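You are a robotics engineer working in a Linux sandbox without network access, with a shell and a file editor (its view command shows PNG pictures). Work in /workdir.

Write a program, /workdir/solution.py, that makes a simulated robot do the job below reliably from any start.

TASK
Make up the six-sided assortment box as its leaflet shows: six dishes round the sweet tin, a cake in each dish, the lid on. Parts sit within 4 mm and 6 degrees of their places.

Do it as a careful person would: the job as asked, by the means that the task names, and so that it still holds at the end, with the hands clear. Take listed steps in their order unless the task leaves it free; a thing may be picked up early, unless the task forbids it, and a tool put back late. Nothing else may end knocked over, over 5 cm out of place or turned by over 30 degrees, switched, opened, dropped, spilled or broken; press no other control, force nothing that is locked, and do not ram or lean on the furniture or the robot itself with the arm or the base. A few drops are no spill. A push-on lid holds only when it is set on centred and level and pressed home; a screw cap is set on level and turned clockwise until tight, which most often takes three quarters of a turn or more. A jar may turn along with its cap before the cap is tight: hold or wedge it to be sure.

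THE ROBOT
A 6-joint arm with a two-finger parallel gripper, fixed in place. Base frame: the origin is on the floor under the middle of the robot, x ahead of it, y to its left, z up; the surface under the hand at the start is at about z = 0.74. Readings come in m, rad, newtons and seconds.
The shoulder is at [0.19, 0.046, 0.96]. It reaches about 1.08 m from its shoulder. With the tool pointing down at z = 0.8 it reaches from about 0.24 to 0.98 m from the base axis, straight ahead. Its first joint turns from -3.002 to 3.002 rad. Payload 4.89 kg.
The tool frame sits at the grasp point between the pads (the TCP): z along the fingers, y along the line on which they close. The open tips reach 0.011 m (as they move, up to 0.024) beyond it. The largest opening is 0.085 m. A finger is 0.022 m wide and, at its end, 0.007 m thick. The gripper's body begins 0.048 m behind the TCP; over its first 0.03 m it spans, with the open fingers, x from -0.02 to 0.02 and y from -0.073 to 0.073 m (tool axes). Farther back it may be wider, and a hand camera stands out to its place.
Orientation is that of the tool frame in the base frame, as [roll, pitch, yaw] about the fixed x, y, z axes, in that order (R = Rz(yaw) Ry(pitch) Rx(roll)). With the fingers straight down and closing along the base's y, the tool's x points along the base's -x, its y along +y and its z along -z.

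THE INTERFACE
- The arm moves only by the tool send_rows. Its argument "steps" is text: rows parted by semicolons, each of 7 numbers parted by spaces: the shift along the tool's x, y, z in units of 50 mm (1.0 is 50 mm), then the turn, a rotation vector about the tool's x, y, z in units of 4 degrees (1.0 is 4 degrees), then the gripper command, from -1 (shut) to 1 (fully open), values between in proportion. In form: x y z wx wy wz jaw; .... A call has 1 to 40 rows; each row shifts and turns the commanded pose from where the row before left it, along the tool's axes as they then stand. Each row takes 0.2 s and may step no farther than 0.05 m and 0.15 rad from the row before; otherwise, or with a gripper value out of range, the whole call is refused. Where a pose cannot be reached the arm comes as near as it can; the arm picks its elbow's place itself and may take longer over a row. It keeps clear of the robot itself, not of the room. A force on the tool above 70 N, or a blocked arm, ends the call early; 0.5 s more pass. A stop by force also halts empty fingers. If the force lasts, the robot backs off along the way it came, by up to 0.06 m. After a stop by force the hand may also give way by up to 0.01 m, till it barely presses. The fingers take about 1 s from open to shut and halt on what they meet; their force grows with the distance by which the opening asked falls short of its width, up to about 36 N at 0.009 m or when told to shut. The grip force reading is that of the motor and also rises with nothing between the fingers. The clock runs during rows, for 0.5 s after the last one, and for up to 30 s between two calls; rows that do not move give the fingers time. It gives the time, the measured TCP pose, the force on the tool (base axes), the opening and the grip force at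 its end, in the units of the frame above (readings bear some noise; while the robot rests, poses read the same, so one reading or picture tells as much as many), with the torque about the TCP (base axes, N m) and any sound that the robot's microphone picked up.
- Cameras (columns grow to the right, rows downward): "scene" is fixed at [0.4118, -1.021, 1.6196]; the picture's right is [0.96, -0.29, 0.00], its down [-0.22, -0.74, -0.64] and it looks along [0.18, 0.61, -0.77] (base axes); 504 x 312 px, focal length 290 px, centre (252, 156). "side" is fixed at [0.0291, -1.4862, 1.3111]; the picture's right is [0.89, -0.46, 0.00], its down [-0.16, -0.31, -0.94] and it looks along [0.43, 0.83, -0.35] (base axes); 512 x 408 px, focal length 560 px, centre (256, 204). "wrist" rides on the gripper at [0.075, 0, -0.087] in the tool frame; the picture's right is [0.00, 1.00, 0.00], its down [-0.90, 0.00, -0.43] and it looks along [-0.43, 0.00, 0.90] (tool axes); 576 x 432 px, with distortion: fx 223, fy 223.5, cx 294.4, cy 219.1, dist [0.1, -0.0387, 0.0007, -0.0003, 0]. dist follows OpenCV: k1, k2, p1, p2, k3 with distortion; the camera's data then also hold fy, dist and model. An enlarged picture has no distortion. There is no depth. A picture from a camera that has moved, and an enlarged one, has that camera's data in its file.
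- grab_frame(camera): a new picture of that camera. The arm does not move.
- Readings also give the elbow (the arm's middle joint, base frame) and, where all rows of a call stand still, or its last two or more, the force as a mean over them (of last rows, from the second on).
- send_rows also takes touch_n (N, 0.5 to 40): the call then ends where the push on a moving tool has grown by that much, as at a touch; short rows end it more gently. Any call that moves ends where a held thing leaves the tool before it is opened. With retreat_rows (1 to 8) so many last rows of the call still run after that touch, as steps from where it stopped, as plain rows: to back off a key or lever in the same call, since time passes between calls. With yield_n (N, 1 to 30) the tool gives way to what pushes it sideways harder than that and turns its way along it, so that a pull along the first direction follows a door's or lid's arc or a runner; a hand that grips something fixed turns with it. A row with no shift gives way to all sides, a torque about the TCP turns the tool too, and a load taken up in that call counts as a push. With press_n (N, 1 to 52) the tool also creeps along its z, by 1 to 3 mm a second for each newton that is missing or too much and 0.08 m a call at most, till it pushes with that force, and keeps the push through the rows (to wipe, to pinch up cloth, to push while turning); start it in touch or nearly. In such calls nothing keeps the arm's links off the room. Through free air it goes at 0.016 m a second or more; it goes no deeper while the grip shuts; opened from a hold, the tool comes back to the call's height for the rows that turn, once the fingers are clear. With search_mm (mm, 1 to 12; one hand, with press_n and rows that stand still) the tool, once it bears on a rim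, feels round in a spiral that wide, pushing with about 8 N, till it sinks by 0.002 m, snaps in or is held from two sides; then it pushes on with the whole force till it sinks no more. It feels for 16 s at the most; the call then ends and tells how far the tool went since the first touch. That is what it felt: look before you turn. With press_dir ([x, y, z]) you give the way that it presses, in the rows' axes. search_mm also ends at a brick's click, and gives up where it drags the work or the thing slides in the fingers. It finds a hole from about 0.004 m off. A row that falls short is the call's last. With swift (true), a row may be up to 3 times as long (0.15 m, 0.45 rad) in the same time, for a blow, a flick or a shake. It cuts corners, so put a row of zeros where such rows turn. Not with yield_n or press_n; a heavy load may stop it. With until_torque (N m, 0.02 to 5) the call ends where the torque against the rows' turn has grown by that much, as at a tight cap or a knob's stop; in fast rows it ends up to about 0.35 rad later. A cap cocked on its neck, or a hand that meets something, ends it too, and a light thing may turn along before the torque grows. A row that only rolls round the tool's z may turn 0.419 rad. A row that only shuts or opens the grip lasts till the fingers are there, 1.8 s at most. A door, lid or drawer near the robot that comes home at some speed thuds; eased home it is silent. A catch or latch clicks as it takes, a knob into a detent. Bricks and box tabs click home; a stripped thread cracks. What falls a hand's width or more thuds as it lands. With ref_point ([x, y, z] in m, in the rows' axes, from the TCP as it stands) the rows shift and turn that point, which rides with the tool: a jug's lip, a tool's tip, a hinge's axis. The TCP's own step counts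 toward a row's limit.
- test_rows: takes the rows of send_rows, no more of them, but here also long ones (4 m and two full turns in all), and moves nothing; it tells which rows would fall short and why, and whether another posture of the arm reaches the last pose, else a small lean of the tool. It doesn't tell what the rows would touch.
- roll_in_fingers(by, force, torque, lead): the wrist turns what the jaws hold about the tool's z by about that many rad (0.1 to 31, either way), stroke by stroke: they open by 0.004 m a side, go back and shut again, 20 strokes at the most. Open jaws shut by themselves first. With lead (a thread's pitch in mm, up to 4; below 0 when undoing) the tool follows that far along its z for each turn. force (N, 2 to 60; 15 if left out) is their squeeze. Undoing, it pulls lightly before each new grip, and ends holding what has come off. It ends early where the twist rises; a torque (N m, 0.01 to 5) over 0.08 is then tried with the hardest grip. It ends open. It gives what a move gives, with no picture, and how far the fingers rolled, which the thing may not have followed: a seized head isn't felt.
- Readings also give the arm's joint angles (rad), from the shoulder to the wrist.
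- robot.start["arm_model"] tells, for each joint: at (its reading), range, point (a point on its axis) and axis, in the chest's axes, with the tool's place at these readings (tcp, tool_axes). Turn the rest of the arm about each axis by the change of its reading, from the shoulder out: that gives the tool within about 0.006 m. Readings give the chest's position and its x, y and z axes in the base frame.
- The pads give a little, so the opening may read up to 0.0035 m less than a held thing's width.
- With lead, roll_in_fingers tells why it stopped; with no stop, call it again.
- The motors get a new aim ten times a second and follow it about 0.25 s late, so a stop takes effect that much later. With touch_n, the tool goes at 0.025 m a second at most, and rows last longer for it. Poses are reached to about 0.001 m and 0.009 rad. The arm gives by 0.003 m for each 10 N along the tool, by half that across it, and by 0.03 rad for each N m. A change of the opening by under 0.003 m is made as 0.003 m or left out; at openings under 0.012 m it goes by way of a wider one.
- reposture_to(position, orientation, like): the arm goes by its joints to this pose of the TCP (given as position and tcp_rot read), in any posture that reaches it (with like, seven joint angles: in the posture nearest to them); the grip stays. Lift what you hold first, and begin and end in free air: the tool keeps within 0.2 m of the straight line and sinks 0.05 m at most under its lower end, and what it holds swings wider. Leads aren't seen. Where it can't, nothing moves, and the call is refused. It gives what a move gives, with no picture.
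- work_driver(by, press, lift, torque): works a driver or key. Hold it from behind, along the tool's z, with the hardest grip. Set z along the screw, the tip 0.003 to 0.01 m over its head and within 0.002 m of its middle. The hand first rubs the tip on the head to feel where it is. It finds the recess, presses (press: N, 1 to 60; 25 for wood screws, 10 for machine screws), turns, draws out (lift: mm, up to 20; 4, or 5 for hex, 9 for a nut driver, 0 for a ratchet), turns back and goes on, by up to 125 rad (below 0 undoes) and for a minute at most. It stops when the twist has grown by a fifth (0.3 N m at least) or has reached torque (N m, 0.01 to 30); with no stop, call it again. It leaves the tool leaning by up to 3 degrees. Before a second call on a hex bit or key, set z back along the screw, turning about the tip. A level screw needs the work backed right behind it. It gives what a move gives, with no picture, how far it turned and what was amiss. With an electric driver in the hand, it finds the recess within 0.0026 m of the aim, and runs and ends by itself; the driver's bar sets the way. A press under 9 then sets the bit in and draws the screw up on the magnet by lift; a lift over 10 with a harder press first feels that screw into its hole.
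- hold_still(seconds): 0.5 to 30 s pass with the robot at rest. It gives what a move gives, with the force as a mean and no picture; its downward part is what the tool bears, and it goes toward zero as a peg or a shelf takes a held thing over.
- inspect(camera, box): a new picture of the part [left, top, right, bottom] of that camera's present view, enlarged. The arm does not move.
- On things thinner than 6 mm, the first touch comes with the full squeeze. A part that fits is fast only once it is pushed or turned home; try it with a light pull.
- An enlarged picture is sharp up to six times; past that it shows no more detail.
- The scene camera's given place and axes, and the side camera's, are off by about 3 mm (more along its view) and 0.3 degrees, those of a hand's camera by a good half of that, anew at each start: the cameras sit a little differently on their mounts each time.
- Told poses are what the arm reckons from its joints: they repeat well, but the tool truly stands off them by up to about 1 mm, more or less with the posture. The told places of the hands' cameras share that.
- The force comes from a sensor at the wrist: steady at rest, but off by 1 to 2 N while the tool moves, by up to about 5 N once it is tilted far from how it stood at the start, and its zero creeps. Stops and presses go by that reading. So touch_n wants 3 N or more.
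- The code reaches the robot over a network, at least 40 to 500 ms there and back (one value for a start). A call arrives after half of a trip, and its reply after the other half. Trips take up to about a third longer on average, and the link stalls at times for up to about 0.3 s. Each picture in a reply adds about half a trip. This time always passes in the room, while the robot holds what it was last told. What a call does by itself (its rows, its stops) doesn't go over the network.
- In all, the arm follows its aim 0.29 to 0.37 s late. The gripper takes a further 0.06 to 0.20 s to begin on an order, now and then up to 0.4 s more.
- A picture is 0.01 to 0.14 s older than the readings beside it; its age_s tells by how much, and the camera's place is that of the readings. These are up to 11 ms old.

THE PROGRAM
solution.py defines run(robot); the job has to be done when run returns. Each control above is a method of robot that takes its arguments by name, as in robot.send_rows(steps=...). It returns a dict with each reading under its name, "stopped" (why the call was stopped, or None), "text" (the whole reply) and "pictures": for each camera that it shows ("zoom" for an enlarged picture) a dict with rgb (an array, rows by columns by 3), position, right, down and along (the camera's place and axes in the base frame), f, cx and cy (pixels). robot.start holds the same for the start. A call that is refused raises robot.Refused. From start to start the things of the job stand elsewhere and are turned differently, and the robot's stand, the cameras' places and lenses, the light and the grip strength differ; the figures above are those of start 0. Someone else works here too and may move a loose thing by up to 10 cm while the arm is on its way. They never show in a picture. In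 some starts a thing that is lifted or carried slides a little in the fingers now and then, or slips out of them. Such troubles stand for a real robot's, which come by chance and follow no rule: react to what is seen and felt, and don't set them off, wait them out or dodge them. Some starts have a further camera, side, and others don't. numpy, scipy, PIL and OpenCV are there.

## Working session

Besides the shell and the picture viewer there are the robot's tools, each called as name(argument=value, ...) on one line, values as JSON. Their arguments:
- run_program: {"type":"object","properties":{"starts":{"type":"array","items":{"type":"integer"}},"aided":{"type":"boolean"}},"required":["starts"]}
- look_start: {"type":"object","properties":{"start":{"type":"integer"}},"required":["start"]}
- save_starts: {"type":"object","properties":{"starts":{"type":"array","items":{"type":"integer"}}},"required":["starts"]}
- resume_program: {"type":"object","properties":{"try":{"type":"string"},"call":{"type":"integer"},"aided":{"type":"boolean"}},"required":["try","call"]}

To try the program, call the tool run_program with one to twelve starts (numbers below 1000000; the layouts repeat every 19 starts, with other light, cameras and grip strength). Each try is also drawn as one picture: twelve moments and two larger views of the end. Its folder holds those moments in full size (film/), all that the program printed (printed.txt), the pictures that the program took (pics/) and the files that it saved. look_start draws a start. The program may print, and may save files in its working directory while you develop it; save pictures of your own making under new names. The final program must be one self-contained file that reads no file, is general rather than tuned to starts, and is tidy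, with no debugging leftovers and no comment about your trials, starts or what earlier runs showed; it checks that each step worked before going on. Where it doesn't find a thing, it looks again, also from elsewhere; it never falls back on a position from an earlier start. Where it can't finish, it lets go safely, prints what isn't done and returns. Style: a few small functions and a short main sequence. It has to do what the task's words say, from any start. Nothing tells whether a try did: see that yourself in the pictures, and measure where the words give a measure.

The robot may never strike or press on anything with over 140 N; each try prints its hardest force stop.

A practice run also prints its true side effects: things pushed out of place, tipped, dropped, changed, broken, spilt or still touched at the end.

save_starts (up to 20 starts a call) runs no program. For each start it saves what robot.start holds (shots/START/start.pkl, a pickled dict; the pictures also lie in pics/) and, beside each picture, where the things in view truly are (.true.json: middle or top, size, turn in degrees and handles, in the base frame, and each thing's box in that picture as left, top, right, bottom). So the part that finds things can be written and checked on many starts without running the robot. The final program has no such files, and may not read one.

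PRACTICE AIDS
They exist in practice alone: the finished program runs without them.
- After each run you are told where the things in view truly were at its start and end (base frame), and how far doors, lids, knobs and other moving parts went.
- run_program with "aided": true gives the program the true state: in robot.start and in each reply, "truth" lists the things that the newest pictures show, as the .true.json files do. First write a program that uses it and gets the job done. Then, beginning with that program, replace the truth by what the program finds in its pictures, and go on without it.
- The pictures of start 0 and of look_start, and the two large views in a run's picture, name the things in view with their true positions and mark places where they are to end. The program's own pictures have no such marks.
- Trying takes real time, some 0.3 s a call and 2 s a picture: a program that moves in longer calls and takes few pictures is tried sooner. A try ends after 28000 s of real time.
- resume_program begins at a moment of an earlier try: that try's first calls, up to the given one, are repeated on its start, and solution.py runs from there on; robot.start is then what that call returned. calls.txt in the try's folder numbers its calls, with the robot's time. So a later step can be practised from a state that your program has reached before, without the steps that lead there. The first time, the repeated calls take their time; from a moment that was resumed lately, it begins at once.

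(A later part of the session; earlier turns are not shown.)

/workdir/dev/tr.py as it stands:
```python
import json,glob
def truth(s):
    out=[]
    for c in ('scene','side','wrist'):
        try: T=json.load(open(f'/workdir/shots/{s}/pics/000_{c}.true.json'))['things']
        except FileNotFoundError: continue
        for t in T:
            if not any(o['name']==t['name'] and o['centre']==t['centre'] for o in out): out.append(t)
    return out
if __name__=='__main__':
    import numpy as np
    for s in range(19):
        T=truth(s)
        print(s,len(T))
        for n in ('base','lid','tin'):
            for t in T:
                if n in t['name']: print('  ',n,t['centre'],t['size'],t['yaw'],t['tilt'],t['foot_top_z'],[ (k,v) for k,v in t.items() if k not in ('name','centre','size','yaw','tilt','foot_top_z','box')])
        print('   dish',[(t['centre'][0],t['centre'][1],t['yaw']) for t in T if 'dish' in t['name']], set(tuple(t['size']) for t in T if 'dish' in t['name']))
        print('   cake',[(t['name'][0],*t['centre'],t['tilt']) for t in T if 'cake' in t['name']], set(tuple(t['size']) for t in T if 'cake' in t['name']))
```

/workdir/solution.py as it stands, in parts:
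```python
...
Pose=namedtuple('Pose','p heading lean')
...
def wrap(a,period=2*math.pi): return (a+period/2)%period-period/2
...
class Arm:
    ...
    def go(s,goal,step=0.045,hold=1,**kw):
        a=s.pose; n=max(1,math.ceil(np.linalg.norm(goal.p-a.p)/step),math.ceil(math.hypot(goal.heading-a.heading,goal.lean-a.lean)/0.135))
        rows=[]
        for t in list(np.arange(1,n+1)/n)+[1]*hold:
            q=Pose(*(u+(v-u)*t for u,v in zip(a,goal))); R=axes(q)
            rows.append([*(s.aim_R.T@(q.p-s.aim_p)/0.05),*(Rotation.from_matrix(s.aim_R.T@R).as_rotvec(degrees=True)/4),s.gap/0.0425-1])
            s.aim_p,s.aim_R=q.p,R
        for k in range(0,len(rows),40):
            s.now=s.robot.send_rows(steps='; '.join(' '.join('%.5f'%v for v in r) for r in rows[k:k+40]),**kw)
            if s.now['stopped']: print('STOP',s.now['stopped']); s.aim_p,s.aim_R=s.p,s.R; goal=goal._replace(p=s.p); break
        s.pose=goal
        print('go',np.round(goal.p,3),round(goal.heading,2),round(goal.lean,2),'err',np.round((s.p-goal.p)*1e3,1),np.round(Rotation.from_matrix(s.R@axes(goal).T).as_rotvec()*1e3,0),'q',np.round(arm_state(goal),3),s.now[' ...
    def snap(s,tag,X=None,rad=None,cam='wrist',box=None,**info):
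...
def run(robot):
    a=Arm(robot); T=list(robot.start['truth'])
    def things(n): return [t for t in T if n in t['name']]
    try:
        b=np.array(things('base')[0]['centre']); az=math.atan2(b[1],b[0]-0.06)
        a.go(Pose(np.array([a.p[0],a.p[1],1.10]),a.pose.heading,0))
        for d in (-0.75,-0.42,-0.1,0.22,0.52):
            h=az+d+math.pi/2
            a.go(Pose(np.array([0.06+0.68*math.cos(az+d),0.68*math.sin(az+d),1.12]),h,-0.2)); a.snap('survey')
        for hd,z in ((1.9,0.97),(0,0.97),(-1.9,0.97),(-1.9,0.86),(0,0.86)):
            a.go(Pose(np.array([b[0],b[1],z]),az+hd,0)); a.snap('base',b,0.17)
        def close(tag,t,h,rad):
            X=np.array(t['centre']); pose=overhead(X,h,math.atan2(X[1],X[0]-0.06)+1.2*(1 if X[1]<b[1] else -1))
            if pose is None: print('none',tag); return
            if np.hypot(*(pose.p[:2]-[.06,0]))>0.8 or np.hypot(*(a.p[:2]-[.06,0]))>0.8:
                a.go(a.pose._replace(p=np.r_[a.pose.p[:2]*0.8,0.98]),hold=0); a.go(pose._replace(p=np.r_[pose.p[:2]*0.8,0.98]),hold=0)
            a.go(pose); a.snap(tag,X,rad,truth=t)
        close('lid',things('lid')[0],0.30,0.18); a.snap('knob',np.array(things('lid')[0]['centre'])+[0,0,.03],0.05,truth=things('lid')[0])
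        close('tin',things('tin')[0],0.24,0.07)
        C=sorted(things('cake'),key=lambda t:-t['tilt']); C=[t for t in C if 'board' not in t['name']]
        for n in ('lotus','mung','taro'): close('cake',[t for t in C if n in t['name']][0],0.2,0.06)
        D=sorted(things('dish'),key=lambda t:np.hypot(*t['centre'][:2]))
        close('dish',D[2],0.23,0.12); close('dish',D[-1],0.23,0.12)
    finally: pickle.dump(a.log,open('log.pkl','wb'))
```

View /workdir/dev/z.png

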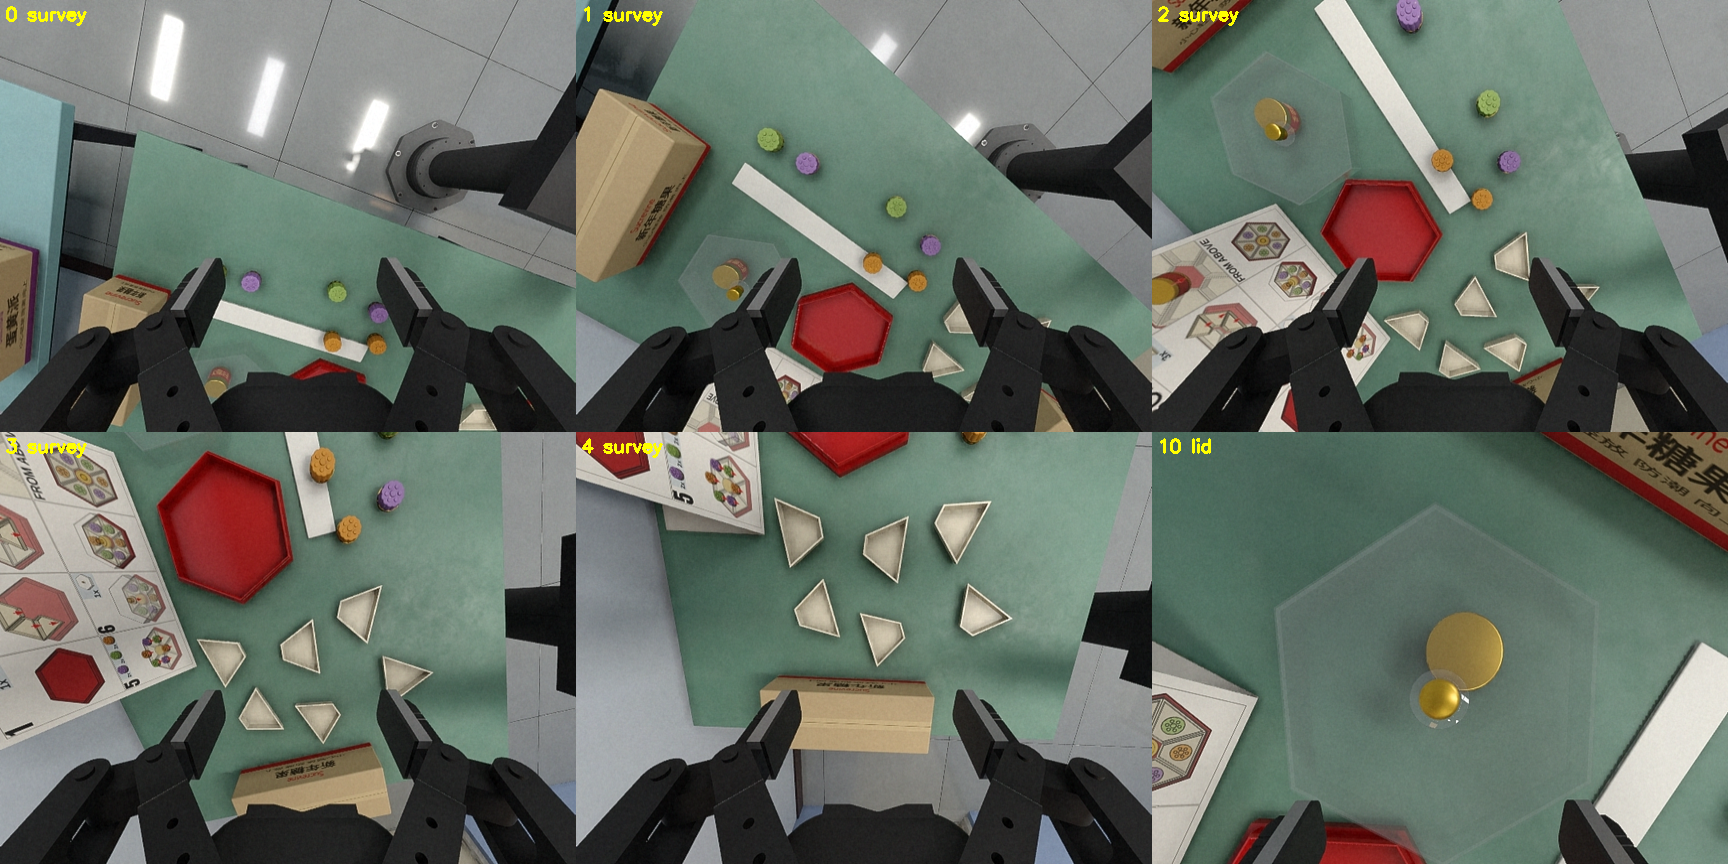

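```bash
cd /workdir; python3 - <<'E'
s=open('solution.py').read()
s=s.replace("(-0.75,-0.42,-0.1,0.22,0.52)","(-0.42,-0.14,0.14,0.42,0.70)").replace("h,-0.2)); a.snap('survey')","h,-0.15)); a.snap('survey')")
s=s.replace("        print('go',","        0 and print('go',")
s=s.replace("    finally: pickle","""        if 'side' in robot.start['pictures'] and abs(b[0]-0.763)<0.002:
            c=robot.start['pictures']['side']; P=np.array([b[0]-0.15,b[1],0.87]); v=P+[0,0,0.07]-c['position']; z=v@c['along']
            u,w,h=c['cx']+c['f']*(v@c['right'])/z,c['cy']+c['f']*(v@c['down'])/z,c['f']*0.15/z
            a.go(a.pose._replace(p=np.r_[a.pose.p[:2]*0.8,0.98]),hold=0)
            for hd,g in ((0,0.085),(math.pi/2,0.085),(math.pi/2,0.02)):
                a.gap=g; a.go(Pose(P,wrap(math.atan2(v[1],v[0])-math.pi/2+hd),0),hold=6); a.snap('hand',cam='side',box=[max(0,u-h),max(0,w-h),u+h,w+h])
    finally: pickle""")
open('solution.py','w').write(s)
E
cp solution.py dev/collect.py
```

```text
(no output)
```

run_program(starts=[1,3,6,7,8,10,11,13,16,18], aided=true)

```text
start 1: the program ran to its end; ended at 69 s after 45 calls; force stops 0; side effects: none; picture: runs/007_start1/film.png
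truly, at the start (base frame, m): assortment box base middle [0.763, 0.089, 0.752], turned -93.0 degrees; wedge dish middle [0.531, 0.35, 0.749], turned -59.0 degrees; wedge dish middle [0.545, 0.501, 0.749], turned 90.0 degrees; wedge dish middle [0.716, 0.319, 0.749], turned 103.0 degrees; wedge dish middle [0.689, 0.478, 0.749], turned -112.0 degrees; wedge dish middle [0.834, 0.323, 0.749], turned -91.0 degrees; wedge dish middle [0.928, 0.479, 0.749], turned 118.0 degrees; lotus cake middle [0.462, 0.142, 0.755], turned -150.0 degrees; mung bean cake middle [0.485, -0.144, 0.755], turned 123.0 degrees; taro cake middle [0.576, -0.241, 0.761], turned -174.0 degrees; lotus cake middle [0.482, -0.009, 0.755], turned -22.0 degrees; mung bean cake middle [0.587, 0.163, 0.755], turned 31.0 degrees; taro cake middle [0.547, -0.307, 0.76], turned 100.0 degrees; round sweet tin middle [0.783, -0.224, 0.762], turned -93.0 degrees; assortment box lid middle [0.78, -0.185, 0.778], turned -60.0 degrees
truly, at the end (base frame, m): assortment box base middle [0.763, 0.089, 0.752], turned -93.0 degrees; wedge dish middle [0.531, 0.35, 0.749], turned -59.0 degrees; wedge dish middle [0.545, 0.501, 0.749], turned 90.0 degrees; wedge dish middle [0.716, 0.319, 0.749], turned 103.0 degrees; wedge dish middle [0.689, 0.478, 0.749], turned -112.0 degrees; wedge dish middle [0.834, 0.323, 0.749], turned -91.0 degrees; wedge dish middle [0.928, 0.479, 0.749], turned 118.0 degrees; lotus cake middle [0.462, 0.142, 0.755], turned -150.0 degrees; mung bean cake middle [0.485, -0.144, 0.755], turned 123.0 degrees; taro cake middle [0.576, -0.241, 0.761], turned -174.0 degrees; lotus cake middle [0.482, -0.009, 0.755], turned -22.0 degrees; mung bean cake middle [0.587, 0.163, 0.755],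 turned 31.0 degrees; taro cake middle [0.547, -0.307, 0.76], turned 100.0 degrees; round sweet tin middle [0.783, -0.224, 0.762], turned -93.0 degrees; assortment box lid middle [0.78, -0.185, 0.778], turned -60.0 degrees; cake board middle [0.582, -0.11, 0.743], turned -90.0 degrees

start 3: the program ran to its end; ended at 62 s after 42 calls; force stops 0; side effects: none; picture: runs/007_start3/film.png
truly, at the start (base frame, m): assortment box base middle [0.827, -0.025, 0.752], turned -87.0 degrees; wedge dish middle [0.527, 0.121, 0.749], turned 26.0 degrees; wedge dish middle [0.54, 0.262, 0.749], turned 179.0 degrees; wedge dish middle [0.695, 0.196, 0.749], turned 150.0 degrees; wedge dish middle [0.68, 0.395, 0.749], turned -30.0 degrees; wedge dish middle [0.855, 0.226, 0.749], turned -115.0 degrees; wedge dish middle [1.013, 0.332, 0.749], turned -101.0 degrees; lotus cake middle [0.654, 0.007, 0.761], turned 173.0 degrees; mung bean cake middle [0.624, -0.33, 0.761], turned 88.0 degrees; taro cake middle [0.632, -0.172, 0.761], turned -90.0 degrees; lotus cake middle [0.589, -0.461, 0.755], turned 4.0 degrees; mung bean cake middle [0.522, -0.092, 0.755], turned -39.0 degrees; taro cake middle [0.504, -0.18, 0.755], turned -103.0 degrees; round sweet tin middle [0.524, -0.331, 0.762], turned 42.0 degrees; assortment box lid middle [0.83, -0.285, 0.778], turned -60.0 degrees
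truly, at the end (base frame, m): assortment box base middle [0.827, -0.025, 0.752], turned -87.0 degrees; wedge dish middle [0.527, 0.121, 0.749], turned 26.0 degrees; wedge dish middle [0.54, 0.262, 0.749], turned 179.0 degrees; wedge dish middle [0.695, 0.196, 0.749], turned 150.0 degrees; wedge dish middle [0.68, 0.395, 0.749], turned -30.0 degrees; wedge dish middle [0.855, 0.226, 0.749], turned -115.0 degrees; wedge dish middle [1.013, 0.332, 0.749], turned -101.0 degrees; lotus cake middle [0.654, 0.007, 0.761], turned 173.0 degrees; mung bean cake middle [0.624, -0.33, 0.761], turned 88.0 degrees; taro cake middle [0.632, -0.172, 0.761], turned -90.0 degrees; lotus cake middle [0.589, -0.461, 0.755], turned 4.0 degrees; mung bean cake middle [0.522, -0.092, 0.755], turned -39.0 degrees; taro cake middle [0.504, -0.18, 0.755], turned -103.0 degrees; round sweet tin middle [0.524, -0.331, 0.762], turned 42.0 degrees; assortment box lid middle [0.83, -0.285, 0.778], turned -60.0 degrees; assortment box leaflet middle [1.064, 0.0, 0.873], turned -90.0 degrees

start 6: the program ran to its end; ended at 66 s after 44 calls; force stops 0; side effects: none; picture: runs/007_start6/film.png
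truly, at the start (base frame, m): assortment box base middle [0.768, -0.329, 0.752], turned -87.0 degrees; wedge dish middle [0.455, -0.205, 0.749], turned -179.0 degrees; wedge dish middle [0.614, 0.078, 0.749], turned 96.0 degrees; wedge dish middle [0.708, -0.085, 0.749], turned -172.0 degrees; wedge dish middle [0.74, 0.049, 0.749], turned -87.0 degrees; wedge dish middle [0.398, -0.074, 0.749], turned -82.0 degrees; wedge dish middle [1.017, -0.003, 0.749], turned -103.0 degrees; lotus cake middle [0.587, -0.364, 0.761], turned -98.0 degrees; mung bean cake middle [0.54, -0.463, 0.759], turned 75.0 degrees; taro cake middle [0.491, -0.318, 0.755], turned -124.0 degrees; lotus cake middle [0.483, -0.75, 0.755], turned 176.0 degrees; mung bean cake middle [0.479, -0.393, 0.755], turned -71.0 degrees; taro cake middle [0.451, -0.647, 0.755], turned 104.0 degrees; round sweet tin middle [0.71, -0.749, 0.762], turned -56.0 degrees; assortment box lid middle [0.78, -0.585, 0.778], turned -60.0 degrees; cake board middle [0.582, -0.51, 0.743], turned -90.0 degrees
truly, at the end (base frame, m): assortment box base middle [0.768, -0.329, 0.752], turned -87.0 degrees; wedge dish middle [0.455, -0.205, 0.749], turned -179.0 degrees; wedge dish middle [0.614, 0.078, 0.749], turned 96.0 degrees; wedge dish middle [0.708, -0.085, 0.749], turned -172.0 degrees; wedge dish middle [0.74, 0.049, 0.749], turned -87.0 degrees; wedge dish middle [0.398, -0.074, 0.749], turned -82.0 degrees; wedge dish middle [1.017, -0.003, 0.749], turned -103.0 degrees; lotus cake middle [0.587, -0.364, 0.761], turned -98.0 degrees; mung bean cake middle [0.54, -0.463, 0.759], turned 75.0 degrees; taro cake middle [0.491, -0.318, 0.755], turned -124.0 degrees; lotus cake middle [0.483, -0.75, 0.755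], turned 176.0 degrees; mung bean cake middle [0.479, -0.393, 0.755], turned -71.0 degrees; taro cake middle [0.451, -0.647, 0.755], turned 104.0 degrees; round sweet tin middle [0.71, -0.749, 0.762], turned -56.0 degrees; assortment box lid middle [0.78, -0.585, 0.778], turned -60.0 degrees; assortment box leaflet middle [1.014, -0.3, 0.873], turned -90.0 degrees

start 7: the program ran to its end; ended at 61 s after 42 calls; force stops 0; side effects: none; picture: runs/007_start7/film.png
truly, at the start (base frame, m): assortment box base middle [0.691, 0.38, 0.752], turned -48.0 degrees; wedge dish middle [0.345, 0.393, 0.749], turned -11.0 degrees; wedge dish middle [0.247, 0.514, 0.749], turned -111.0 degrees; wedge dish middle [0.465, 0.499, 0.749], turned 127.0 degrees; wedge dish middle [0.365, 0.663, 0.749], turned -54.0 degrees; wedge dish middle [0.575, 0.614, 0.749], turned -46.0 degrees; wedge dish middle [0.58, 0.83, 0.749], turned -42.0 degrees; lotus cake middle [0.492, 0.341, 0.755], turned -146.0 degrees; mung bean cake middle [0.614, 0.075, 0.755], turned 118.0 degrees; taro cake middle [0.441, 0.217, 0.755], turned -163.0 degrees; lotus cake middle [0.728, 0.095, 0.761], turned -45.0 degrees; mung bean cake middle [0.603, 0.225, 0.761], turned -140.0 degrees; taro cake middle [0.801, -0.114, 0.755], turned -161.0 degrees; round sweet tin middle [0.722, -0.063, 0.762], turned -159.0 degrees; assortment box lid middle [0.895, 0.208, 0.778], turned -15.0 degrees
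truly, at the end (base frame, m): assortment box base middle [0.691, 0.38, 0.752], turned -48.0 degrees; wedge dish middle [0.345, 0.393, 0.749], turned -11.0 degrees; wedge dish middle [0.247, 0.514, 0.749], turned -111.0 degrees; wedge dish middle [0.465, 0.499, 0.749], turned 127.0 degrees; wedge dish middle [0.365, 0.663, 0.749], turned -54.0 degrees; wedge dish middle [0.575, 0.614, 0.749], turned -46.0 degrees; wedge dish middle [0.58, 0.83, 0.749], turned -42.0 degrees; lotus cake middle [0.492, 0.341, 0.755], turned -146.0 degrees; mung bean cake middle [0.614, 0.075, 0.755], turned 118.0 degrees; taro cake middle [0.441, 0.217, 0.755], turned -163.0 degrees; lotus cake middle [0.728, 0.095, 0.761], turned -45.0 degrees; mung bean cake middle [0.603, 0.225, 0.761], turned -140.0 degrees; taro cake middle [0.801, -0.114, 0.755], turned -161.0 degrees; round sweet tin middle [0.722, -0.063, 0.762], turned -159.0 degrees; assortment box lid middle [0.895, 0.208, 0.778], turned -15.0 degrees; flat sweet carton middle [0.262, 0.785, 0.785], turned 45.0 degrees

start 8: the program ran to its end; ended at 72 s after 44 calls; force stops 0; side effects: none; picture: runs/007_start8/film.png
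truly, at the start (base frame, m): assortment box base middle [0.816, -0.133, 0.752], turned -88.0 degrees; wedge dish middle [0.66, 0.152, 0.749], turned -84.0 degrees; wedge dish middle [0.427, 0.194, 0.749], turned -97.0 degrees; wedge dish middle [0.585, 0.007, 0.749], turned -3.0 degrees; wedge dish middle [0.82, 0.3, 0.749], turned -89.0 degrees; wedge dish middle [0.905, 0.11, 0.749], turned -93.0 degrees; wedge dish middle [1.032, 0.279, 0.749], turned 57.0 degrees; lotus cake middle [0.75, 0.067, 0.755], turned 57.0 degrees; mung bean cake middle [0.511, -0.427, 0.755], turned 17.0 degrees; taro cake middle [0.477, -0.224, 0.755], turned 130.0 degrees; lotus cake middle [0.507, -0.108, 0.755], turned -50.0 degrees; mung bean cake middle [0.552, 0.112, 0.755], turned -19.0 degrees; taro cake middle [0.599, -0.195, 0.76], turned 55.0 degrees; round sweet tin middle [0.814, -0.462, 0.762], turned -53.0 degrees; assortment box lid middle [0.83, -0.385, 0.778], turned -60.0 degrees; flat sweet carton middle [0.79, 0.47, 0.785], turned 0.0 degrees
truly, at the end (base frame, m): assortment box base middle [0.816, -0.133, 0.752], turned -88.0 degrees; wedge dish middle [0.66, 0.152, 0.749], turned -84.0 degrees; wedge dish middle [0.427, 0.194, 0.749], turned -97.0 degrees; wedge dish middle [0.585, 0.007, 0.749], turned -3.0 degrees; wedge dish middle [0.82, 0.3, 0.749], turned -89.0 degrees; wedge dish middle [0.905, 0.11, 0.749], turned -93.0 degrees; wedge dish middle [1.032, 0.279, 0.749], turned 57.0 degrees; lotus cake middle [0.75, 0.067, 0.755], turned 57.0 degrees; mung bean cake middle [0.511, -0.427, 0.755], turned 17.0 degrees; taro cake middle [0.477, -0.224, 0.755], turned 130.0 degrees; lotus cake middle [0.507, -0.108, 0.755], turned -50.0 degrees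; mung bean cake middle [0.552, 0.112, 0.755], turned -19.0 degrees; taro cake middle [0.599, -0.195, 0.76], turned 55.0 degrees; round sweet tin middle [0.814, -0.462, 0.762], turned -53.0 degrees; assortment box lid middle [0.83, -0.385, 0.778], turned -60.0 degrees; flat sweet carton middle [0.79, 0.47, 0.785], turned 0.0 degrees

start 10: the program ran to its end; ended at 76 s after 49 calls; force stops 0; side effects: none; picture: runs/007_start10/film.png
truly, at the start (base frame, m): assortment box base middle [0.763, 0.049, 0.752], turned -89.0 degrees; wedge dish middle [0.518, 0.314, 0.749], turned -10.0 degrees; wedge dish middle [0.474, 0.44, 0.749], turned 177.0 degrees; wedge dish middle [0.678, 0.276, 0.749], turned 111.0 degrees; wedge dish middle [0.658, 0.445, 0.749], turned -28.0 degrees; wedge dish middle [0.838, 0.282, 0.749], turned -95.0 degrees; wedge dish middle [0.946, 0.442, 0.749], turned 142.0 degrees; lotus cake middle [0.573, 0.159, 0.755], turned 121.0 degrees; mung bean cake middle [0.469, -0.017, 0.755], turned -169.0 degrees; taro cake middle [0.497, 0.22, 0.755], turned -123.0 degrees; lotus cake middle [0.389, -0.231, 0.755], turned -159.0 degrees; mung bean cake middle [0.459, 0.058, 0.755], turned 48.0 degrees; taro cake middle [0.462, -0.096, 0.755], turned 140.0 degrees; round sweet tin middle [0.661, -0.388, 0.762], turned -104.0 degrees; assortment box lid middle [0.792, -0.269, 0.778], turned -65.0 degrees; cake board middle [0.582, -0.16, 0.743], turned -90.0 degrees
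truly, at the end (base frame, m): assortment box base middle [0.763, 0.049, 0.752], turned -89.0 degrees; wedge dish middle [0.518, 0.314, 0.749], turned -10.0 degrees; wedge dish middle [0.474, 0.44, 0.749], turned 177.0 degrees; wedge dish middle [0.678, 0.276, 0.749], turned 111.0 degrees; wedge dish middle [0.658, 0.445, 0.749], turned -28.0 degrees; wedge dish middle [0.838, 0.282, 0.749], turned -95.0 degrees; wedge dish middle [0.946, 0.442, 0.749], turned 142.0 degrees; lotus cake middle [0.573, 0.159, 0.755], turned 121.0 degrees; mung bean cake middle [0.469, -0.017, 0.755], turned -169.0 degrees; taro cake middle [0.497, 0.22, 0.755], turned -123.0 degrees; lotus cake middle [0.389, -0.231, 0.755], turned -159.0 degrees; mung bean cake middle [0.459, 0.058, 0.755], turned 48.0 degrees; taro cake middle [0.462, -0.096, 0.755], turned 140.0 degrees; round sweet tin middle [0.661, -0.388, 0.762], turned -104.0 degrees; assortment box lid middle [0.792, -0.269, 0.778], turned -65.0 degrees; cake board middle [0.582, -0.16, 0.743], turned -90.0 degrees

start 11: the program ran to its end; ended at 81 s after 44 calls; force stops 0; side effects: none; picture: runs/007_start11/film.png
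truly, at the start (base frame, m): assortment box base middle [0.767, -0.408, 0.752], turned -85.0 degrees; wedge dish middle [0.569, -0.175, 0.749], turned -171.0 degrees; wedge dish middle [0.595, -0.018, 0.749], turned 97.0 degrees; wedge dish middle [0.72, -0.17, 0.749], turned 84.0 degrees; wedge dish middle [0.736, 0.0, 0.749], turned -100.0 degrees; wedge dish middle [0.825, -0.171, 0.749], turned -83.0 degrees; wedge dish middle [0.98, -0.042, 0.749], turned 165.0 degrees; lotus cake middle [0.489, -0.479, 0.755], turned 57.0 degrees; mung bean cake middle [0.479, -0.402, 0.755], turned 89.0 degrees; taro cake middle [0.591, -0.3, 0.755], turned 35.0 degrees; lotus cake middle [0.395, -0.604, 0.755], turned -60.0 degrees; mung bean cake middle [0.471, -0.336, 0.755], turned 80.0 degrees; taro cake middle [0.556, -0.599, 0.761], turned 39.0 degrees; round sweet tin middle [0.698, -0.699, 0.762], turned -114.0 degrees; assortment box lid middle [0.78, -0.685, 0.778], turned -60.0 degrees
truly, at the end (base frame, m): assortment box base middle [0.767, -0.408, 0.752], turned -85.0 degrees; wedge dish middle [0.569, -0.175, 0.749], turned -171.0 degrees; wedge dish middle [0.595, -0.018, 0.749], turned 97.0 degrees; wedge dish middle [0.72, -0.17, 0.749], turned 84.0 degrees; wedge dish middle [0.736, 0.0, 0.749], turned -100.0 degrees; wedge dish middle [0.825, -0.171, 0.749], turned -83.0 degrees; wedge dish middle [0.98, -0.042, 0.749], turned 165.0 degrees; lotus cake middle [0.489, -0.479, 0.755], turned 57.0 degrees; mung bean cake middle [0.479, -0.402, 0.755], turned 89.0 degrees; taro cake middle [0.591, -0.3, 0.755], turned 35.0 degrees; lotus cake middle [0.395, -0.604, 0.755], turned -60.0 degrees; mung bean cake middle [0.471, -0.336, 0.755], turned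 80.0 degrees; taro cake middle [0.556, -0.599, 0.761], turned 39.0 degrees; round sweet tin middle [0.698, -0.699, 0.762], turned -114.0 degrees; assortment box lid middle [0.78, -0.685, 0.778], turned -60.0 degrees; assortment box leaflet middle [1.014, -0.4, 0.873], turned -90.0 degrees

start 13: the program ran to its end; ended at 54 s after 38 calls; force stops 0; side effects: none; picture: runs/007_start13/film.png
truly, at the start (base frame, m): assortment box base middle [0.775, 0.099, 0.752], turned -88.0 degrees; wedge dish middle [0.548, 0.327, 0.749], turned -170.0 degrees; wedge dish middle [0.591, 0.472, 0.749], turned -63.0 degrees; wedge dish middle [0.723, 0.319, 0.749], turned 86.0 degrees; wedge dish middle [0.711, 0.492, 0.749], turned -88.0 degrees; wedge dish middle [0.827, 0.327, 0.749], turned -91.0 degrees; wedge dish middle [0.852, 0.502, 0.749], turned 55.0 degrees; lotus cake middle [0.57, 0.206, 0.755], turned -12.0 degrees; mung bean cake middle [0.454, -0.001, 0.755], turned 130.0 degrees; taro cake middle [0.592, 0.1, 0.761], turned 117.0 degrees; lotus cake middle [0.446, -0.119, 0.755], turned -24.0 degrees; mung bean cake middle [0.56, -0.147, 0.761], turned 148.0 degrees; taro cake middle [0.408, -0.267, 0.755], turned 129.0 degrees; round sweet tin middle [0.749, -0.34, 0.762], turned -72.0 degrees; assortment box lid middle [0.78, -0.185, 0.778], turned -60.0 degrees
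truly, at the end (base frame, m): assortment box base middle [0.775, 0.099, 0.752], turned -88.0 degrees; wedge dish middle [0.548, 0.327, 0.749], turned -170.0 degrees; wedge dish middle [0.591, 0.472, 0.749], turned -63.0 degrees; wedge dish middle [0.723, 0.319, 0.749], turned 86.0 degrees; wedge dish middle [0.711, 0.492, 0.749], turned -88.0 degrees; wedge dish middle [0.827, 0.327, 0.749], turned -91.0 degrees; wedge dish middle [0.852, 0.502, 0.749], turned 55.0 degrees; lotus cake middle [0.57, 0.206, 0.755], turned -12.0 degrees; mung bean cake middle [0.454, -0.001, 0.755], turned 130.0 degrees; taro cake middle [0.592, 0.1, 0.761], turned 117.0 degrees; lotus cake middle [0.446, -0.119, 0.755], turned -24.0 degrees; mung bean cake middle [0.56, -0.147, 0.761], turned 148.0 degrees; taro cake middle [0.408, -0.267, 0.755], turned 129.0 degrees; round sweet tin middle [0.749, -0.34, 0.762], turned -72.0 degrees; assortment box lid middle [0.78, -0.185, 0.778], turned -60.0 degrees; flat sweet carton middle [0.74, 0.67, 0.785], turned 0.0 degrees

start 16: the program ran to its end; ended at 69 s after 48 calls; force stops 0; side effects: none; picture: runs/007_start16/film.png
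truly, at the start (base frame, m): assortment box base middle [0.774, -0.315, 0.752], turned -90.0 degrees; wedge dish middle [0.482, 0.016, 0.749], turned -95.0 degrees; wedge dish middle [0.592, -0.008, 0.749], turned -85.0 degrees; wedge dish middle [0.708, -0.076, 0.749], turned 73.0 degrees; wedge dish middle [0.714, 0.087, 0.749], turned -102.0 degrees; wedge dish middle [0.856, -0.055, 0.749], turned -86.0 degrees; wedge dish middle [0.923, 0.117, 0.749], turned 123.0 degrees; lotus cake middle [0.565, -0.144, 0.755], turned 59.0 degrees; mung bean cake middle [0.449, -0.34, 0.755], turned -77.0 degrees; taro cake middle [0.506, -0.229, 0.755], turned -98.0 degrees; lotus cake middle [0.549, -0.349, 0.76], turned -118.0 degrees; mung bean cake middle [0.572, -0.623, 0.761], turned -109.0 degrees; taro cake middle [0.543, -0.702, 0.759], turned 139.0 degrees; round sweet tin middle [0.73, -0.634, 0.762], turned -94.0 degrees; assortment box lid middle [0.78, -0.585, 0.778], turned -60.0 degrees; cake board middle [0.582, -0.51, 0.743], turned -90.0 degrees
truly, at the end (base frame, m): assortment box base middle [0.774, -0.315, 0.752], turned -90.0 degrees; wedge dish middle [0.482, 0.016, 0.749], turned -95.0 degrees; wedge dish middle [0.592, -0.008, 0.749], turned -85.0 degrees; wedge dish middle [0.708, -0.076, 0.749], turned 73.0 degrees; wedge dish middle [0.714, 0.087, 0.749], turned -102.0 degrees; wedge dish middle [0.856, -0.055, 0.749], turned -86.0 degrees; wedge dish middle [0.923, 0.117, 0.749], turned 123.0 degrees; lotus cake middle [0.565, -0.144, 0.755], turned 59.0 degrees; mung bean cake middle [0.449, -0.34, 0.755], turned -77.0 degrees; taro cake middle [0.506, -0.229, 0.755], turned -98.0 degrees; lotus cake middle [0.549, -0.349, 0.76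], turned -118.0 degrees; mung bean cake middle [0.572, -0.623, 0.761], turned -109.0 degrees; taro cake middle [0.543, -0.702, 0.759], turned 139.0 degrees; round sweet tin middle [0.73, -0.634, 0.762], turned -94.0 degrees; assortment box lid middle [0.78, -0.585, 0.778], turned -60.0 degrees; flat sweet carton middle [0.74, 0.27, 0.785], turned 0.0 degrees

start 18: the program ran to its end; ended at 67 s after 44 calls; force stops 0; side effects: none; picture: runs/007_start18/film.png
truly, at the start (base frame, m): assortment box base middle [0.768, -0.408, 0.752], turned -87.0 degrees; wedge dish middle [0.447, -0.235, 0.749], turned 135.0 degrees; wedge dish middle [0.708, 0.0, 0.749], turned 127.0 degrees; wedge dish middle [0.659, -0.181, 0.749], turned 81.0 degrees; wedge dish middle [0.506, 0.018, 0.749], turned -84.0 degrees; wedge dish middle [0.834, -0.159, 0.749], turned -90.0 degrees; wedge dish middle [0.939, -0.058, 0.749], turned 83.0 degrees; lotus cake middle [0.572, -0.496, 0.761], turned -101.0 degrees; mung bean cake middle [0.487, -0.841, 0.755], turned -144.0 degrees; taro cake middle [0.471, -0.386, 0.755], turned 79.0 degrees; lotus cake middle [0.565, -0.656, 0.761], turned -16.0 degrees; mung bean cake middle [0.549, -0.58, 0.76], turned 150.0 degrees; taro cake middle [0.411, -0.624, 0.755], turned -10.0 degrees; round sweet tin middle [0.774, -0.705, 0.762], turned -104.0 degrees; assortment box lid middle [0.779, -0.701, 0.778], turned -61.0 degrees
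truly, at the end (base frame, m): assortment box base middle [0.768, -0.408, 0.752], turned -87.0 degrees; wedge dish middle [0.447, -0.235, 0.749], turned 135.0 degrees; wedge dish middle [0.708, 0.0, 0.749], turned 127.0 degrees; wedge dish middle [0.659, -0.181, 0.749], turned 81.0 degrees; wedge dish middle [0.506, 0.018, 0.749], turned -84.0 degrees; wedge dish middle [0.834, -0.159, 0.749], turned -90.0 degrees; wedge dish middle [0.939, -0.058, 0.749], turned 83.0 degrees; lotus cake middle [0.572, -0.496, 0.761], turned -101.0 degrees; mung bean cake middle [0.487, -0.841, 0.755], turned -144.0 degrees; taro cake middle [0.471, -0.386, 0.755], turned 79.0 degrees; lotus cake middle [0.565, -0.656, 0.761], turned -16.0 degrees; mung bean cake middle [0.549, -0.58, 0.76], turned 150.0 degrees; taro cake middle [0.411, -0.624, 0.755], turned -10.0 degrees; round sweet tin middle [0.774, -0.705, 0.762], turned -104.0 degrees; assortment box lid middle [0.779, -0.701, 0.778], turned -61.0 degrees; assortment box leaflet middle [1.014, -0.4, 0.873], turned -90.0 degrees
```

```bash
cd /workdir; ls runs
```

```text
002_start4
003_start4
004_start4
005_start4
006_start0
007_start1
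007_start10
007_start11
007_start13
007_start16
007_start18
007_start3
007_start6
007_start7
007_start8
```

```bash
cd /workdir
python3 - <<'E'
import pickle,cv2,numpy as np,glob
L=pickle.load(open('/workdir/runs/007_start1/log.pkl','rb'))
ims=[]
for e in L:
    if e['tag']!='hand': continue
    pic=e['pic']; im=np.clip((pic['rgb']/255.)**0.6*255,0,255).astype(np.uint8).copy()
    C=np.array([pic['right'],pic['down'],pic['along']]).T
    ax=0 if not ims else 1
    for a in np.arange(-0.12,0.121,0.02):
        for z in np.arange(-0.2,0.03,0.02):
            t=np.zeros(3); t[ax]=a; t[2]=z
            v=(e['p']+e['R']@t-pic['position'])@C
            cv2.circle(im,(int(pic['cx']+pic['f']*v[0]/v[2]),int(pic['cy']+pic['f']*v[1]/v[2])),2 if abs(a)<1e-6 or abs(z)<1e-6 else 1,(255,255,0),-1)
    ims.append(im)
top=np.hstack(ims)
row=[]
for f in sorted(glob.glob('/workdir/runs/007*/log.pkl')):
    L=pickle.load(open(f,'rb')); s=int(f.split('start')[1].split('/')[0])
    import sys; sys.path.insert(0,'/workdir/dev')
    from tr import truth
    T=truth(s); lid=[t for t in T if 'lid' in t['name']][0]
    a=np.radians(45 if s==7 else 0); Rz=np.array([[np.cos(a),-np.sin(a),0],[np.sin(a),np.cos(a),0],[0,0,1]])
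    c=np.array(lid['centre']); c[2]=0.74
    U,V=np.meshgrid(np.linspace(0.07,-0.09,153),np.linspace(0.17,0,153))
    X=c+np.stack([0.145+V*0.56,0.13+U,V*0.83],-1)@Rz.T
    best=None
    for e in L[:5]:
        pic=e['pic']; C=np.array([pic['right'],pic['down'],pic['along']]).T; v=(X-pic['position'])@C
        u,w=(pic['cx']+pic['f']*v[...,0]/v[...,2]),(pic['cy']+pic['f']*v[...,1]/v[...,2])
        im=cv2.remap(pic['rgb'],u.astype('f'),w.astype('f'),cv2.INTER_CUBIC)
        sc=(im.max(2)>60).mean()
        if best is None or sc>best[0]: best=(sc,im)
    row.append(best[1])
row=np.hstack(row); W=max(row.shape[1],top.shape[1])
pad=lambda m:np.pad(m,((0,0),(0,W-m.shape[1]),(0,0)))
cv2.imwrite('/workdir/dev/z.png',np.vstack([pad(top),pad(row)])[...,::-1])
E
```

```text
(no output)
```

View /workdir/dev/z.png

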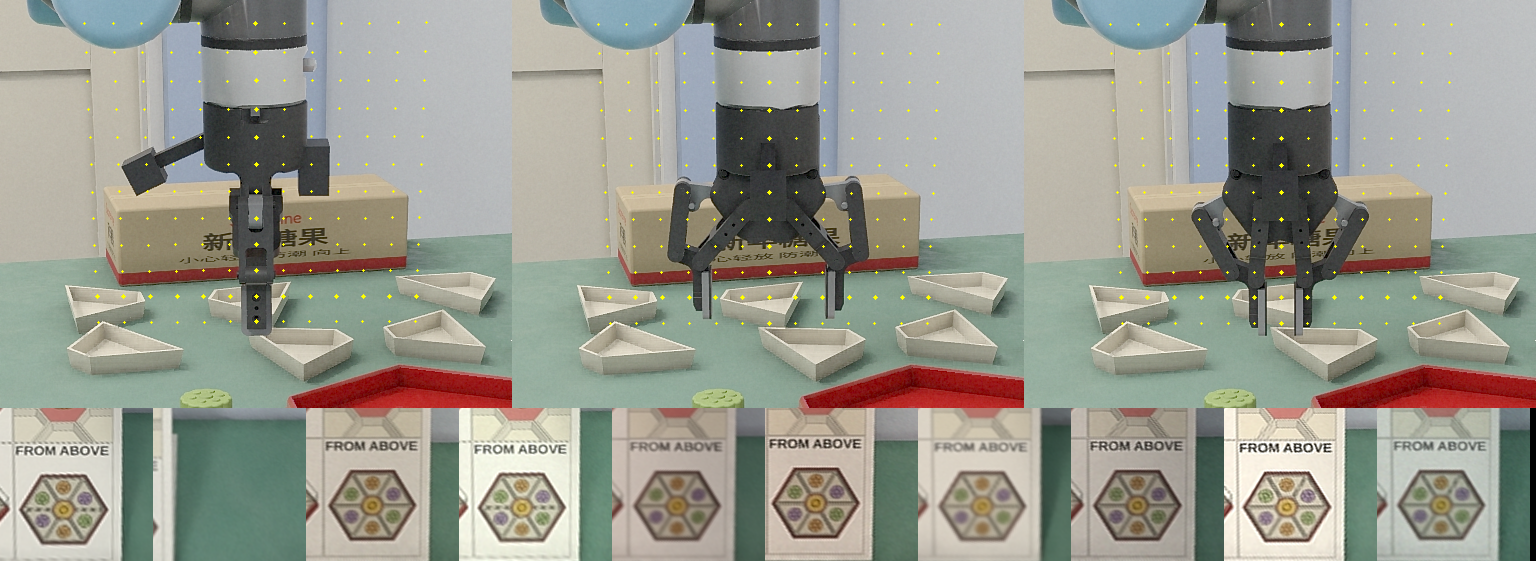

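```bash
cd /workdir; python3 - <<'E'
import pickle,cv2,numpy as np,glob
rows=[]
for f in sorted(glob.glob('/workdir/runs/007*/log.pkl')):
    L=pickle.load(open(f,'rb'))
    E=[e for e in L if e['tag'] in('lid','knob','tin','cake','dish')]
    E=[L[6]]+E
    r=[cv2.resize(e['pic']['rgb'],(180,136),interpolation=cv2.INTER_AREA) for e in E]
    while len(r)<9: r.append(r[0]*0)
    rows.append(np.hstack(r))
cv2.imwrite('/workdir/dev/z.png',np.vstack(rows)[...,::-1])
E
```

```text
(no output)
```

View /workdir/dev/z.png

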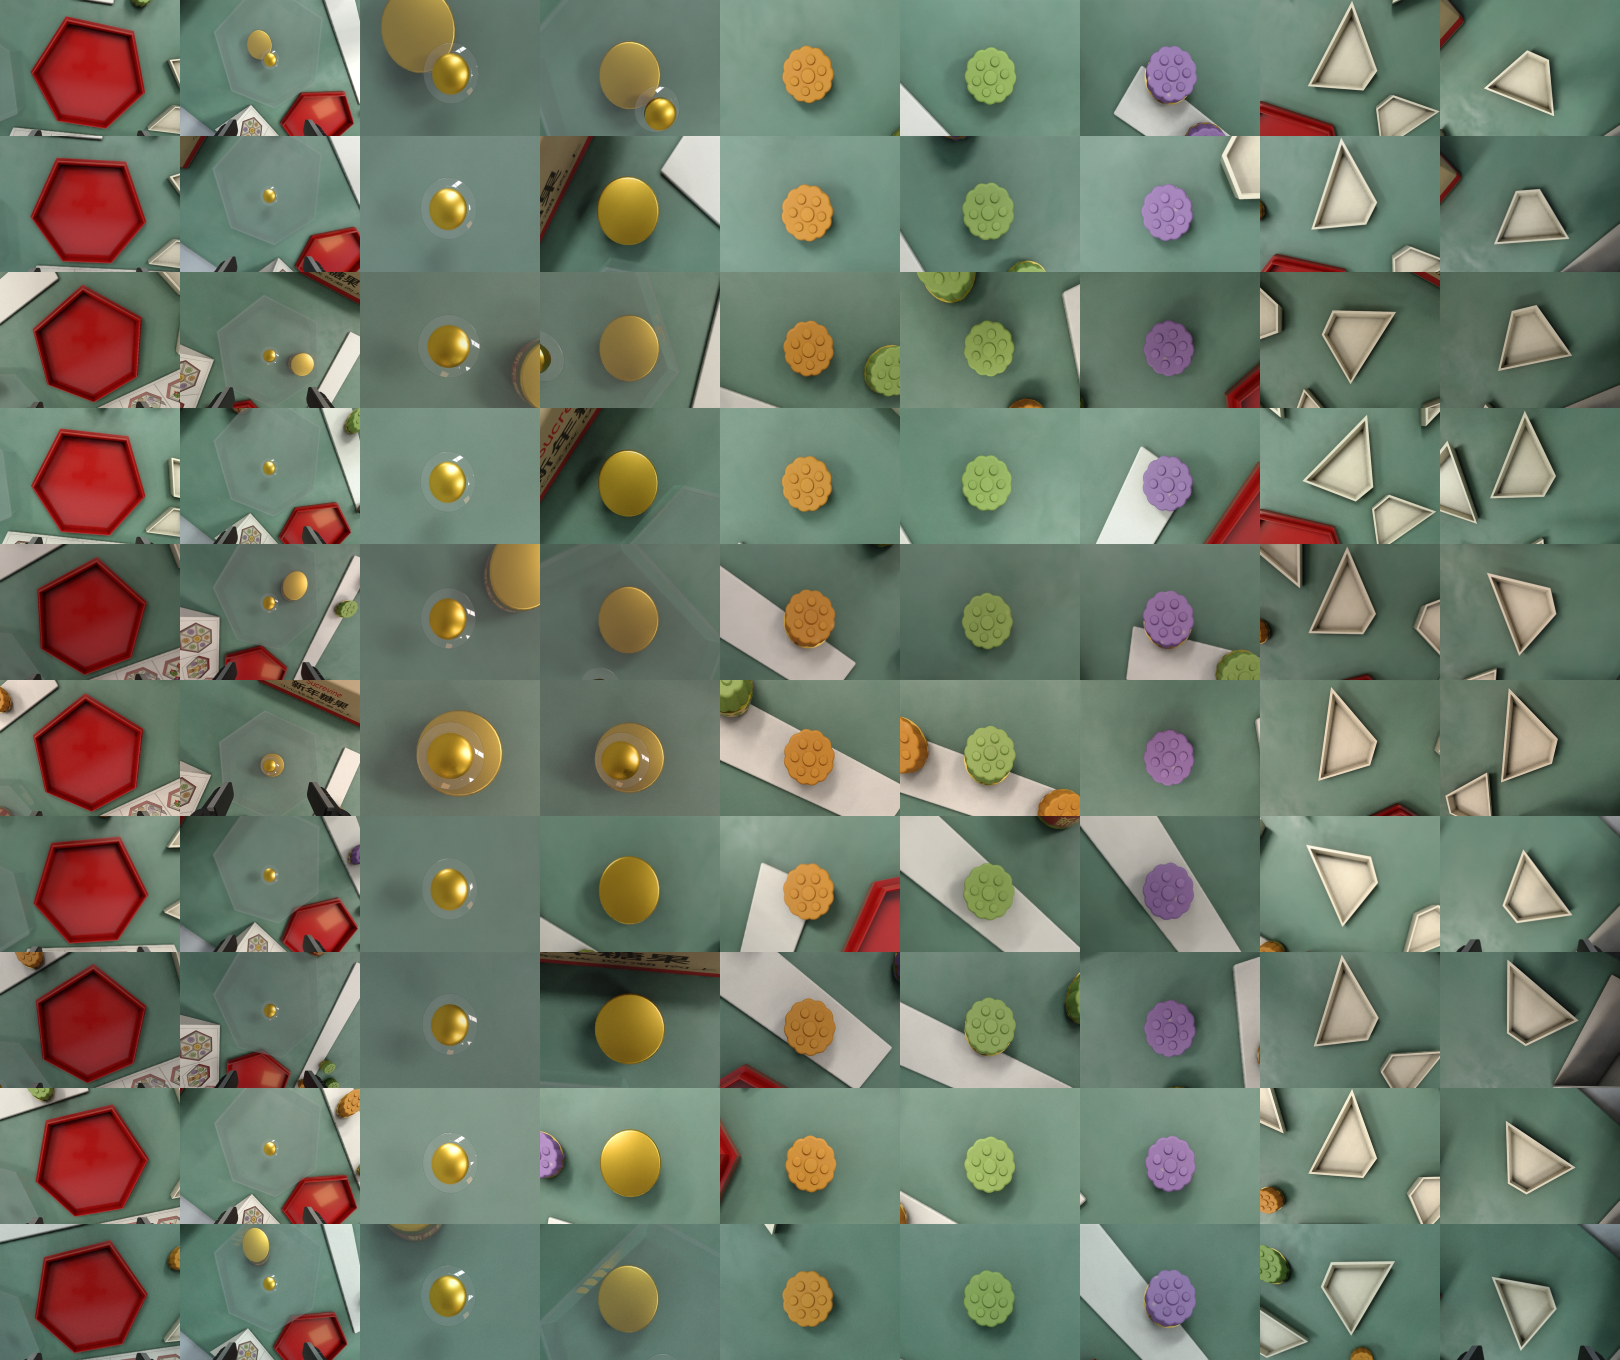

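```bash
cd /workdir; cat > dev/col.py <<'E'
import pickle,cv2,numpy as np,glob,sys,collections
sys.path.insert(0,'dev')
from tr import truth
np.set_printoptions(precision=2,suppress=True,linewidth=200)
S=collections.defaultdict(list)
def chroma(rgb):
    l=np.log(rgb+12.); return np.stack([l[...,0]-l[...,1],l[...,2]-l[...,1],l[...,1]],-1)
def samp(pic,X):
    C=np.array([pic['right'],pic['down'],pic['along']]).T; v=(X-pic['position'])@C
    u,w=(pic['cx']+pic['f']*v[:,0]/v[:,2]).astype(int),(pic['cy']+pic['f']*v[:,1]/v[:,2]).astype(int)
    if u.min()<0 or w.min()<0 or u.max()>=576 or w.max()>=(255 if pic['f']<230 else 432): return None
    return np.median(chroma(pic['rgb'][w,u].astype(float)),0)
rng=np.random.default_rng(0); D=rng.uniform(-1,1,(200,3))*[1,1,0]; D=D[np.linalg.norm(D,axis=1)<1]
for f in sorted(glob.glob('runs/00[67]*/log.pkl')):
    L=pickle.load(open(f,'rb')); s=int(f.split('start')[1].split('/')[0]); T=truth(s)
    c=np.concatenate([chroma(e['pic']['rgb'][:250].astype(float)).reshape(-1,3) for e in L[:5]])
    m=(c[:,0]<-0.12)&(c[:,1]<-0.02)&(c[:,1]>-0.3)&(c[:,2]>3.9); ref=np.median(c[m],0)
    print(s,'table',ref,np.percentile(c[m]-ref,[2,98],axis=0).T.ravel())
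    for t in T:
        n=t['name'].split()[-1] if 'cake' not in t['name'] else t['name'].split()[0]
        X=np.array(t['centre']); X[2]=t['foot_top_z'][1]
        items={'dish':[(n,X-[0,0,.016],.02)],'base':[(n,X-[0,0,.02],.08)],'lid':[('knob',X,.008),('lid',X-[0,0,.026],.09)],'tin':[(n,X,.025)]}.get(n,[(n,X,.015)])
        if n=='tin':
            l=[t for t in T if 'lid' in t['name']][0]
            if np.hypot(*(X-l['centre'])[:2])<.1: items=[('tin under',X,.025)]
        for nm,P,r in items:
            for e in L:
                if e['tag']=='hand': continue
                v=samp(e['pic'],P+D*r)
                if v is not None: S[nm].append(v-ref)
for k,v in S.items(): print(k,len(v),'u',np.percentile(v,[2,15,50,85,98],axis=0)[:,0],'v',np.percentile(v,[2,15,50,85,98],axis=0)[:,1],'l',np.percentile(v,[2,50,98],axis=0)[:,2])
E
python3 dev/col.py
```

```text
0 table [-0.21 -0.12  4.96] [-0.09  0.06 -0.06  0.04 -0.5   0.18]
1 table [-0.22 -0.11  4.96] [-0.09  0.06 -0.06  0.04 -0.39  0.21]
10 table [-0.2  -0.1   5.03] [-0.1   0.06 -0.05  0.03 -0.41  0.19]
11 table [-0.18 -0.14  4.97] [-0.09  0.05 -0.06  0.04 -0.56  0.17]
13 table [-0.21 -0.13  5.04] [-0.1   0.06 -0.06  0.03 -0.46  0.24]
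16 table [-0.17 -0.13  4.88] [-0.09  0.04 -0.05  0.04 -0.53  0.19]
18 table [-0.16 -0.14  4.97] [-0.08  0.04 -0.05  0.03 -0.53  0.21]
3 table [-0.21 -0.13  4.95] [-0.08  0.08 -0.04  0.04 -0.39  0.28]
6 table [-0.19 -0.11  4.91] [-0.1   0.05 -0.05  0.04 -0.51  0.22]
7 table [-0.18 -0.12  5.06] [-0.09  0.05 -0.05  0.04 -0.51  0.21]
8 table [-0.26 -0.11  4.94] [-0.1   0.07 -0.06  0.04 -0.49  0.23]
base 68 u [1.21 1.3  1.45 1.53 1.58] v [0.06 0.08 0.09 0.13 0.15] l [-1.19 -1.06 -0.81]
dish 182 u [0.22 0.23 0.25 0.25 0.26] v [-0.01 -0.01 -0.    0.01  0.04] l [0.19 0.35 0.56]
lotus 70 u [0.48 0.5  0.53 0.55 0.56] v [-0.73 -0.67 -0.59 -0.51 -0.44] l [-0.11  0.03  0.13]
mung 75 u [0.04 0.05 0.06 0.07 0.07] v [-0.47 -0.44 -0.4  -0.36 -0.34] l [0.06 0.19 0.29]
taro 70 u [0.37 0.38 0.42 0.44 0.46] v [0.38 0.39 0.43 0.45 0.47] l [-0.34 -0.11  0.03]
tin under 23 u [0.32 0.33 0.35 0.37 0.37] v [-0.52 -0.5  -0.42 -0.34 -0.32] l [-0.16 -0.07  0.17]
knob 41 u [0.36 0.37 0.39 0.41 0.41] v [-1.02 -1.   -0.98 -0.96 -0.95] l [-0.2  -0.1   0.08]
lid 24 u [0.02 0.02 0.03 0.04 0.05] v [0.02 0.02 0.03 0.03 0.04] l [-0.1  -0.05  0.06]
tin 11 u [0.36 0.37 0.38 0.41 0.42] v [-1.02 -1.01 -0.98 -0.92 -0.83] l [-0.22 -0.13  0.25]
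cake 10 u [0.2  0.2  0.21 0.22 0.22] v [0.07 0.07 0.07 0.08 0.09] l [0.37 0.44 0.49]
carton 1 u [0.33 0.33 0.33 0.33 0.33] v [-0.14 -0.14 -0.14 -0.14 -0.14] l [0.18 0.18 0.18]
```

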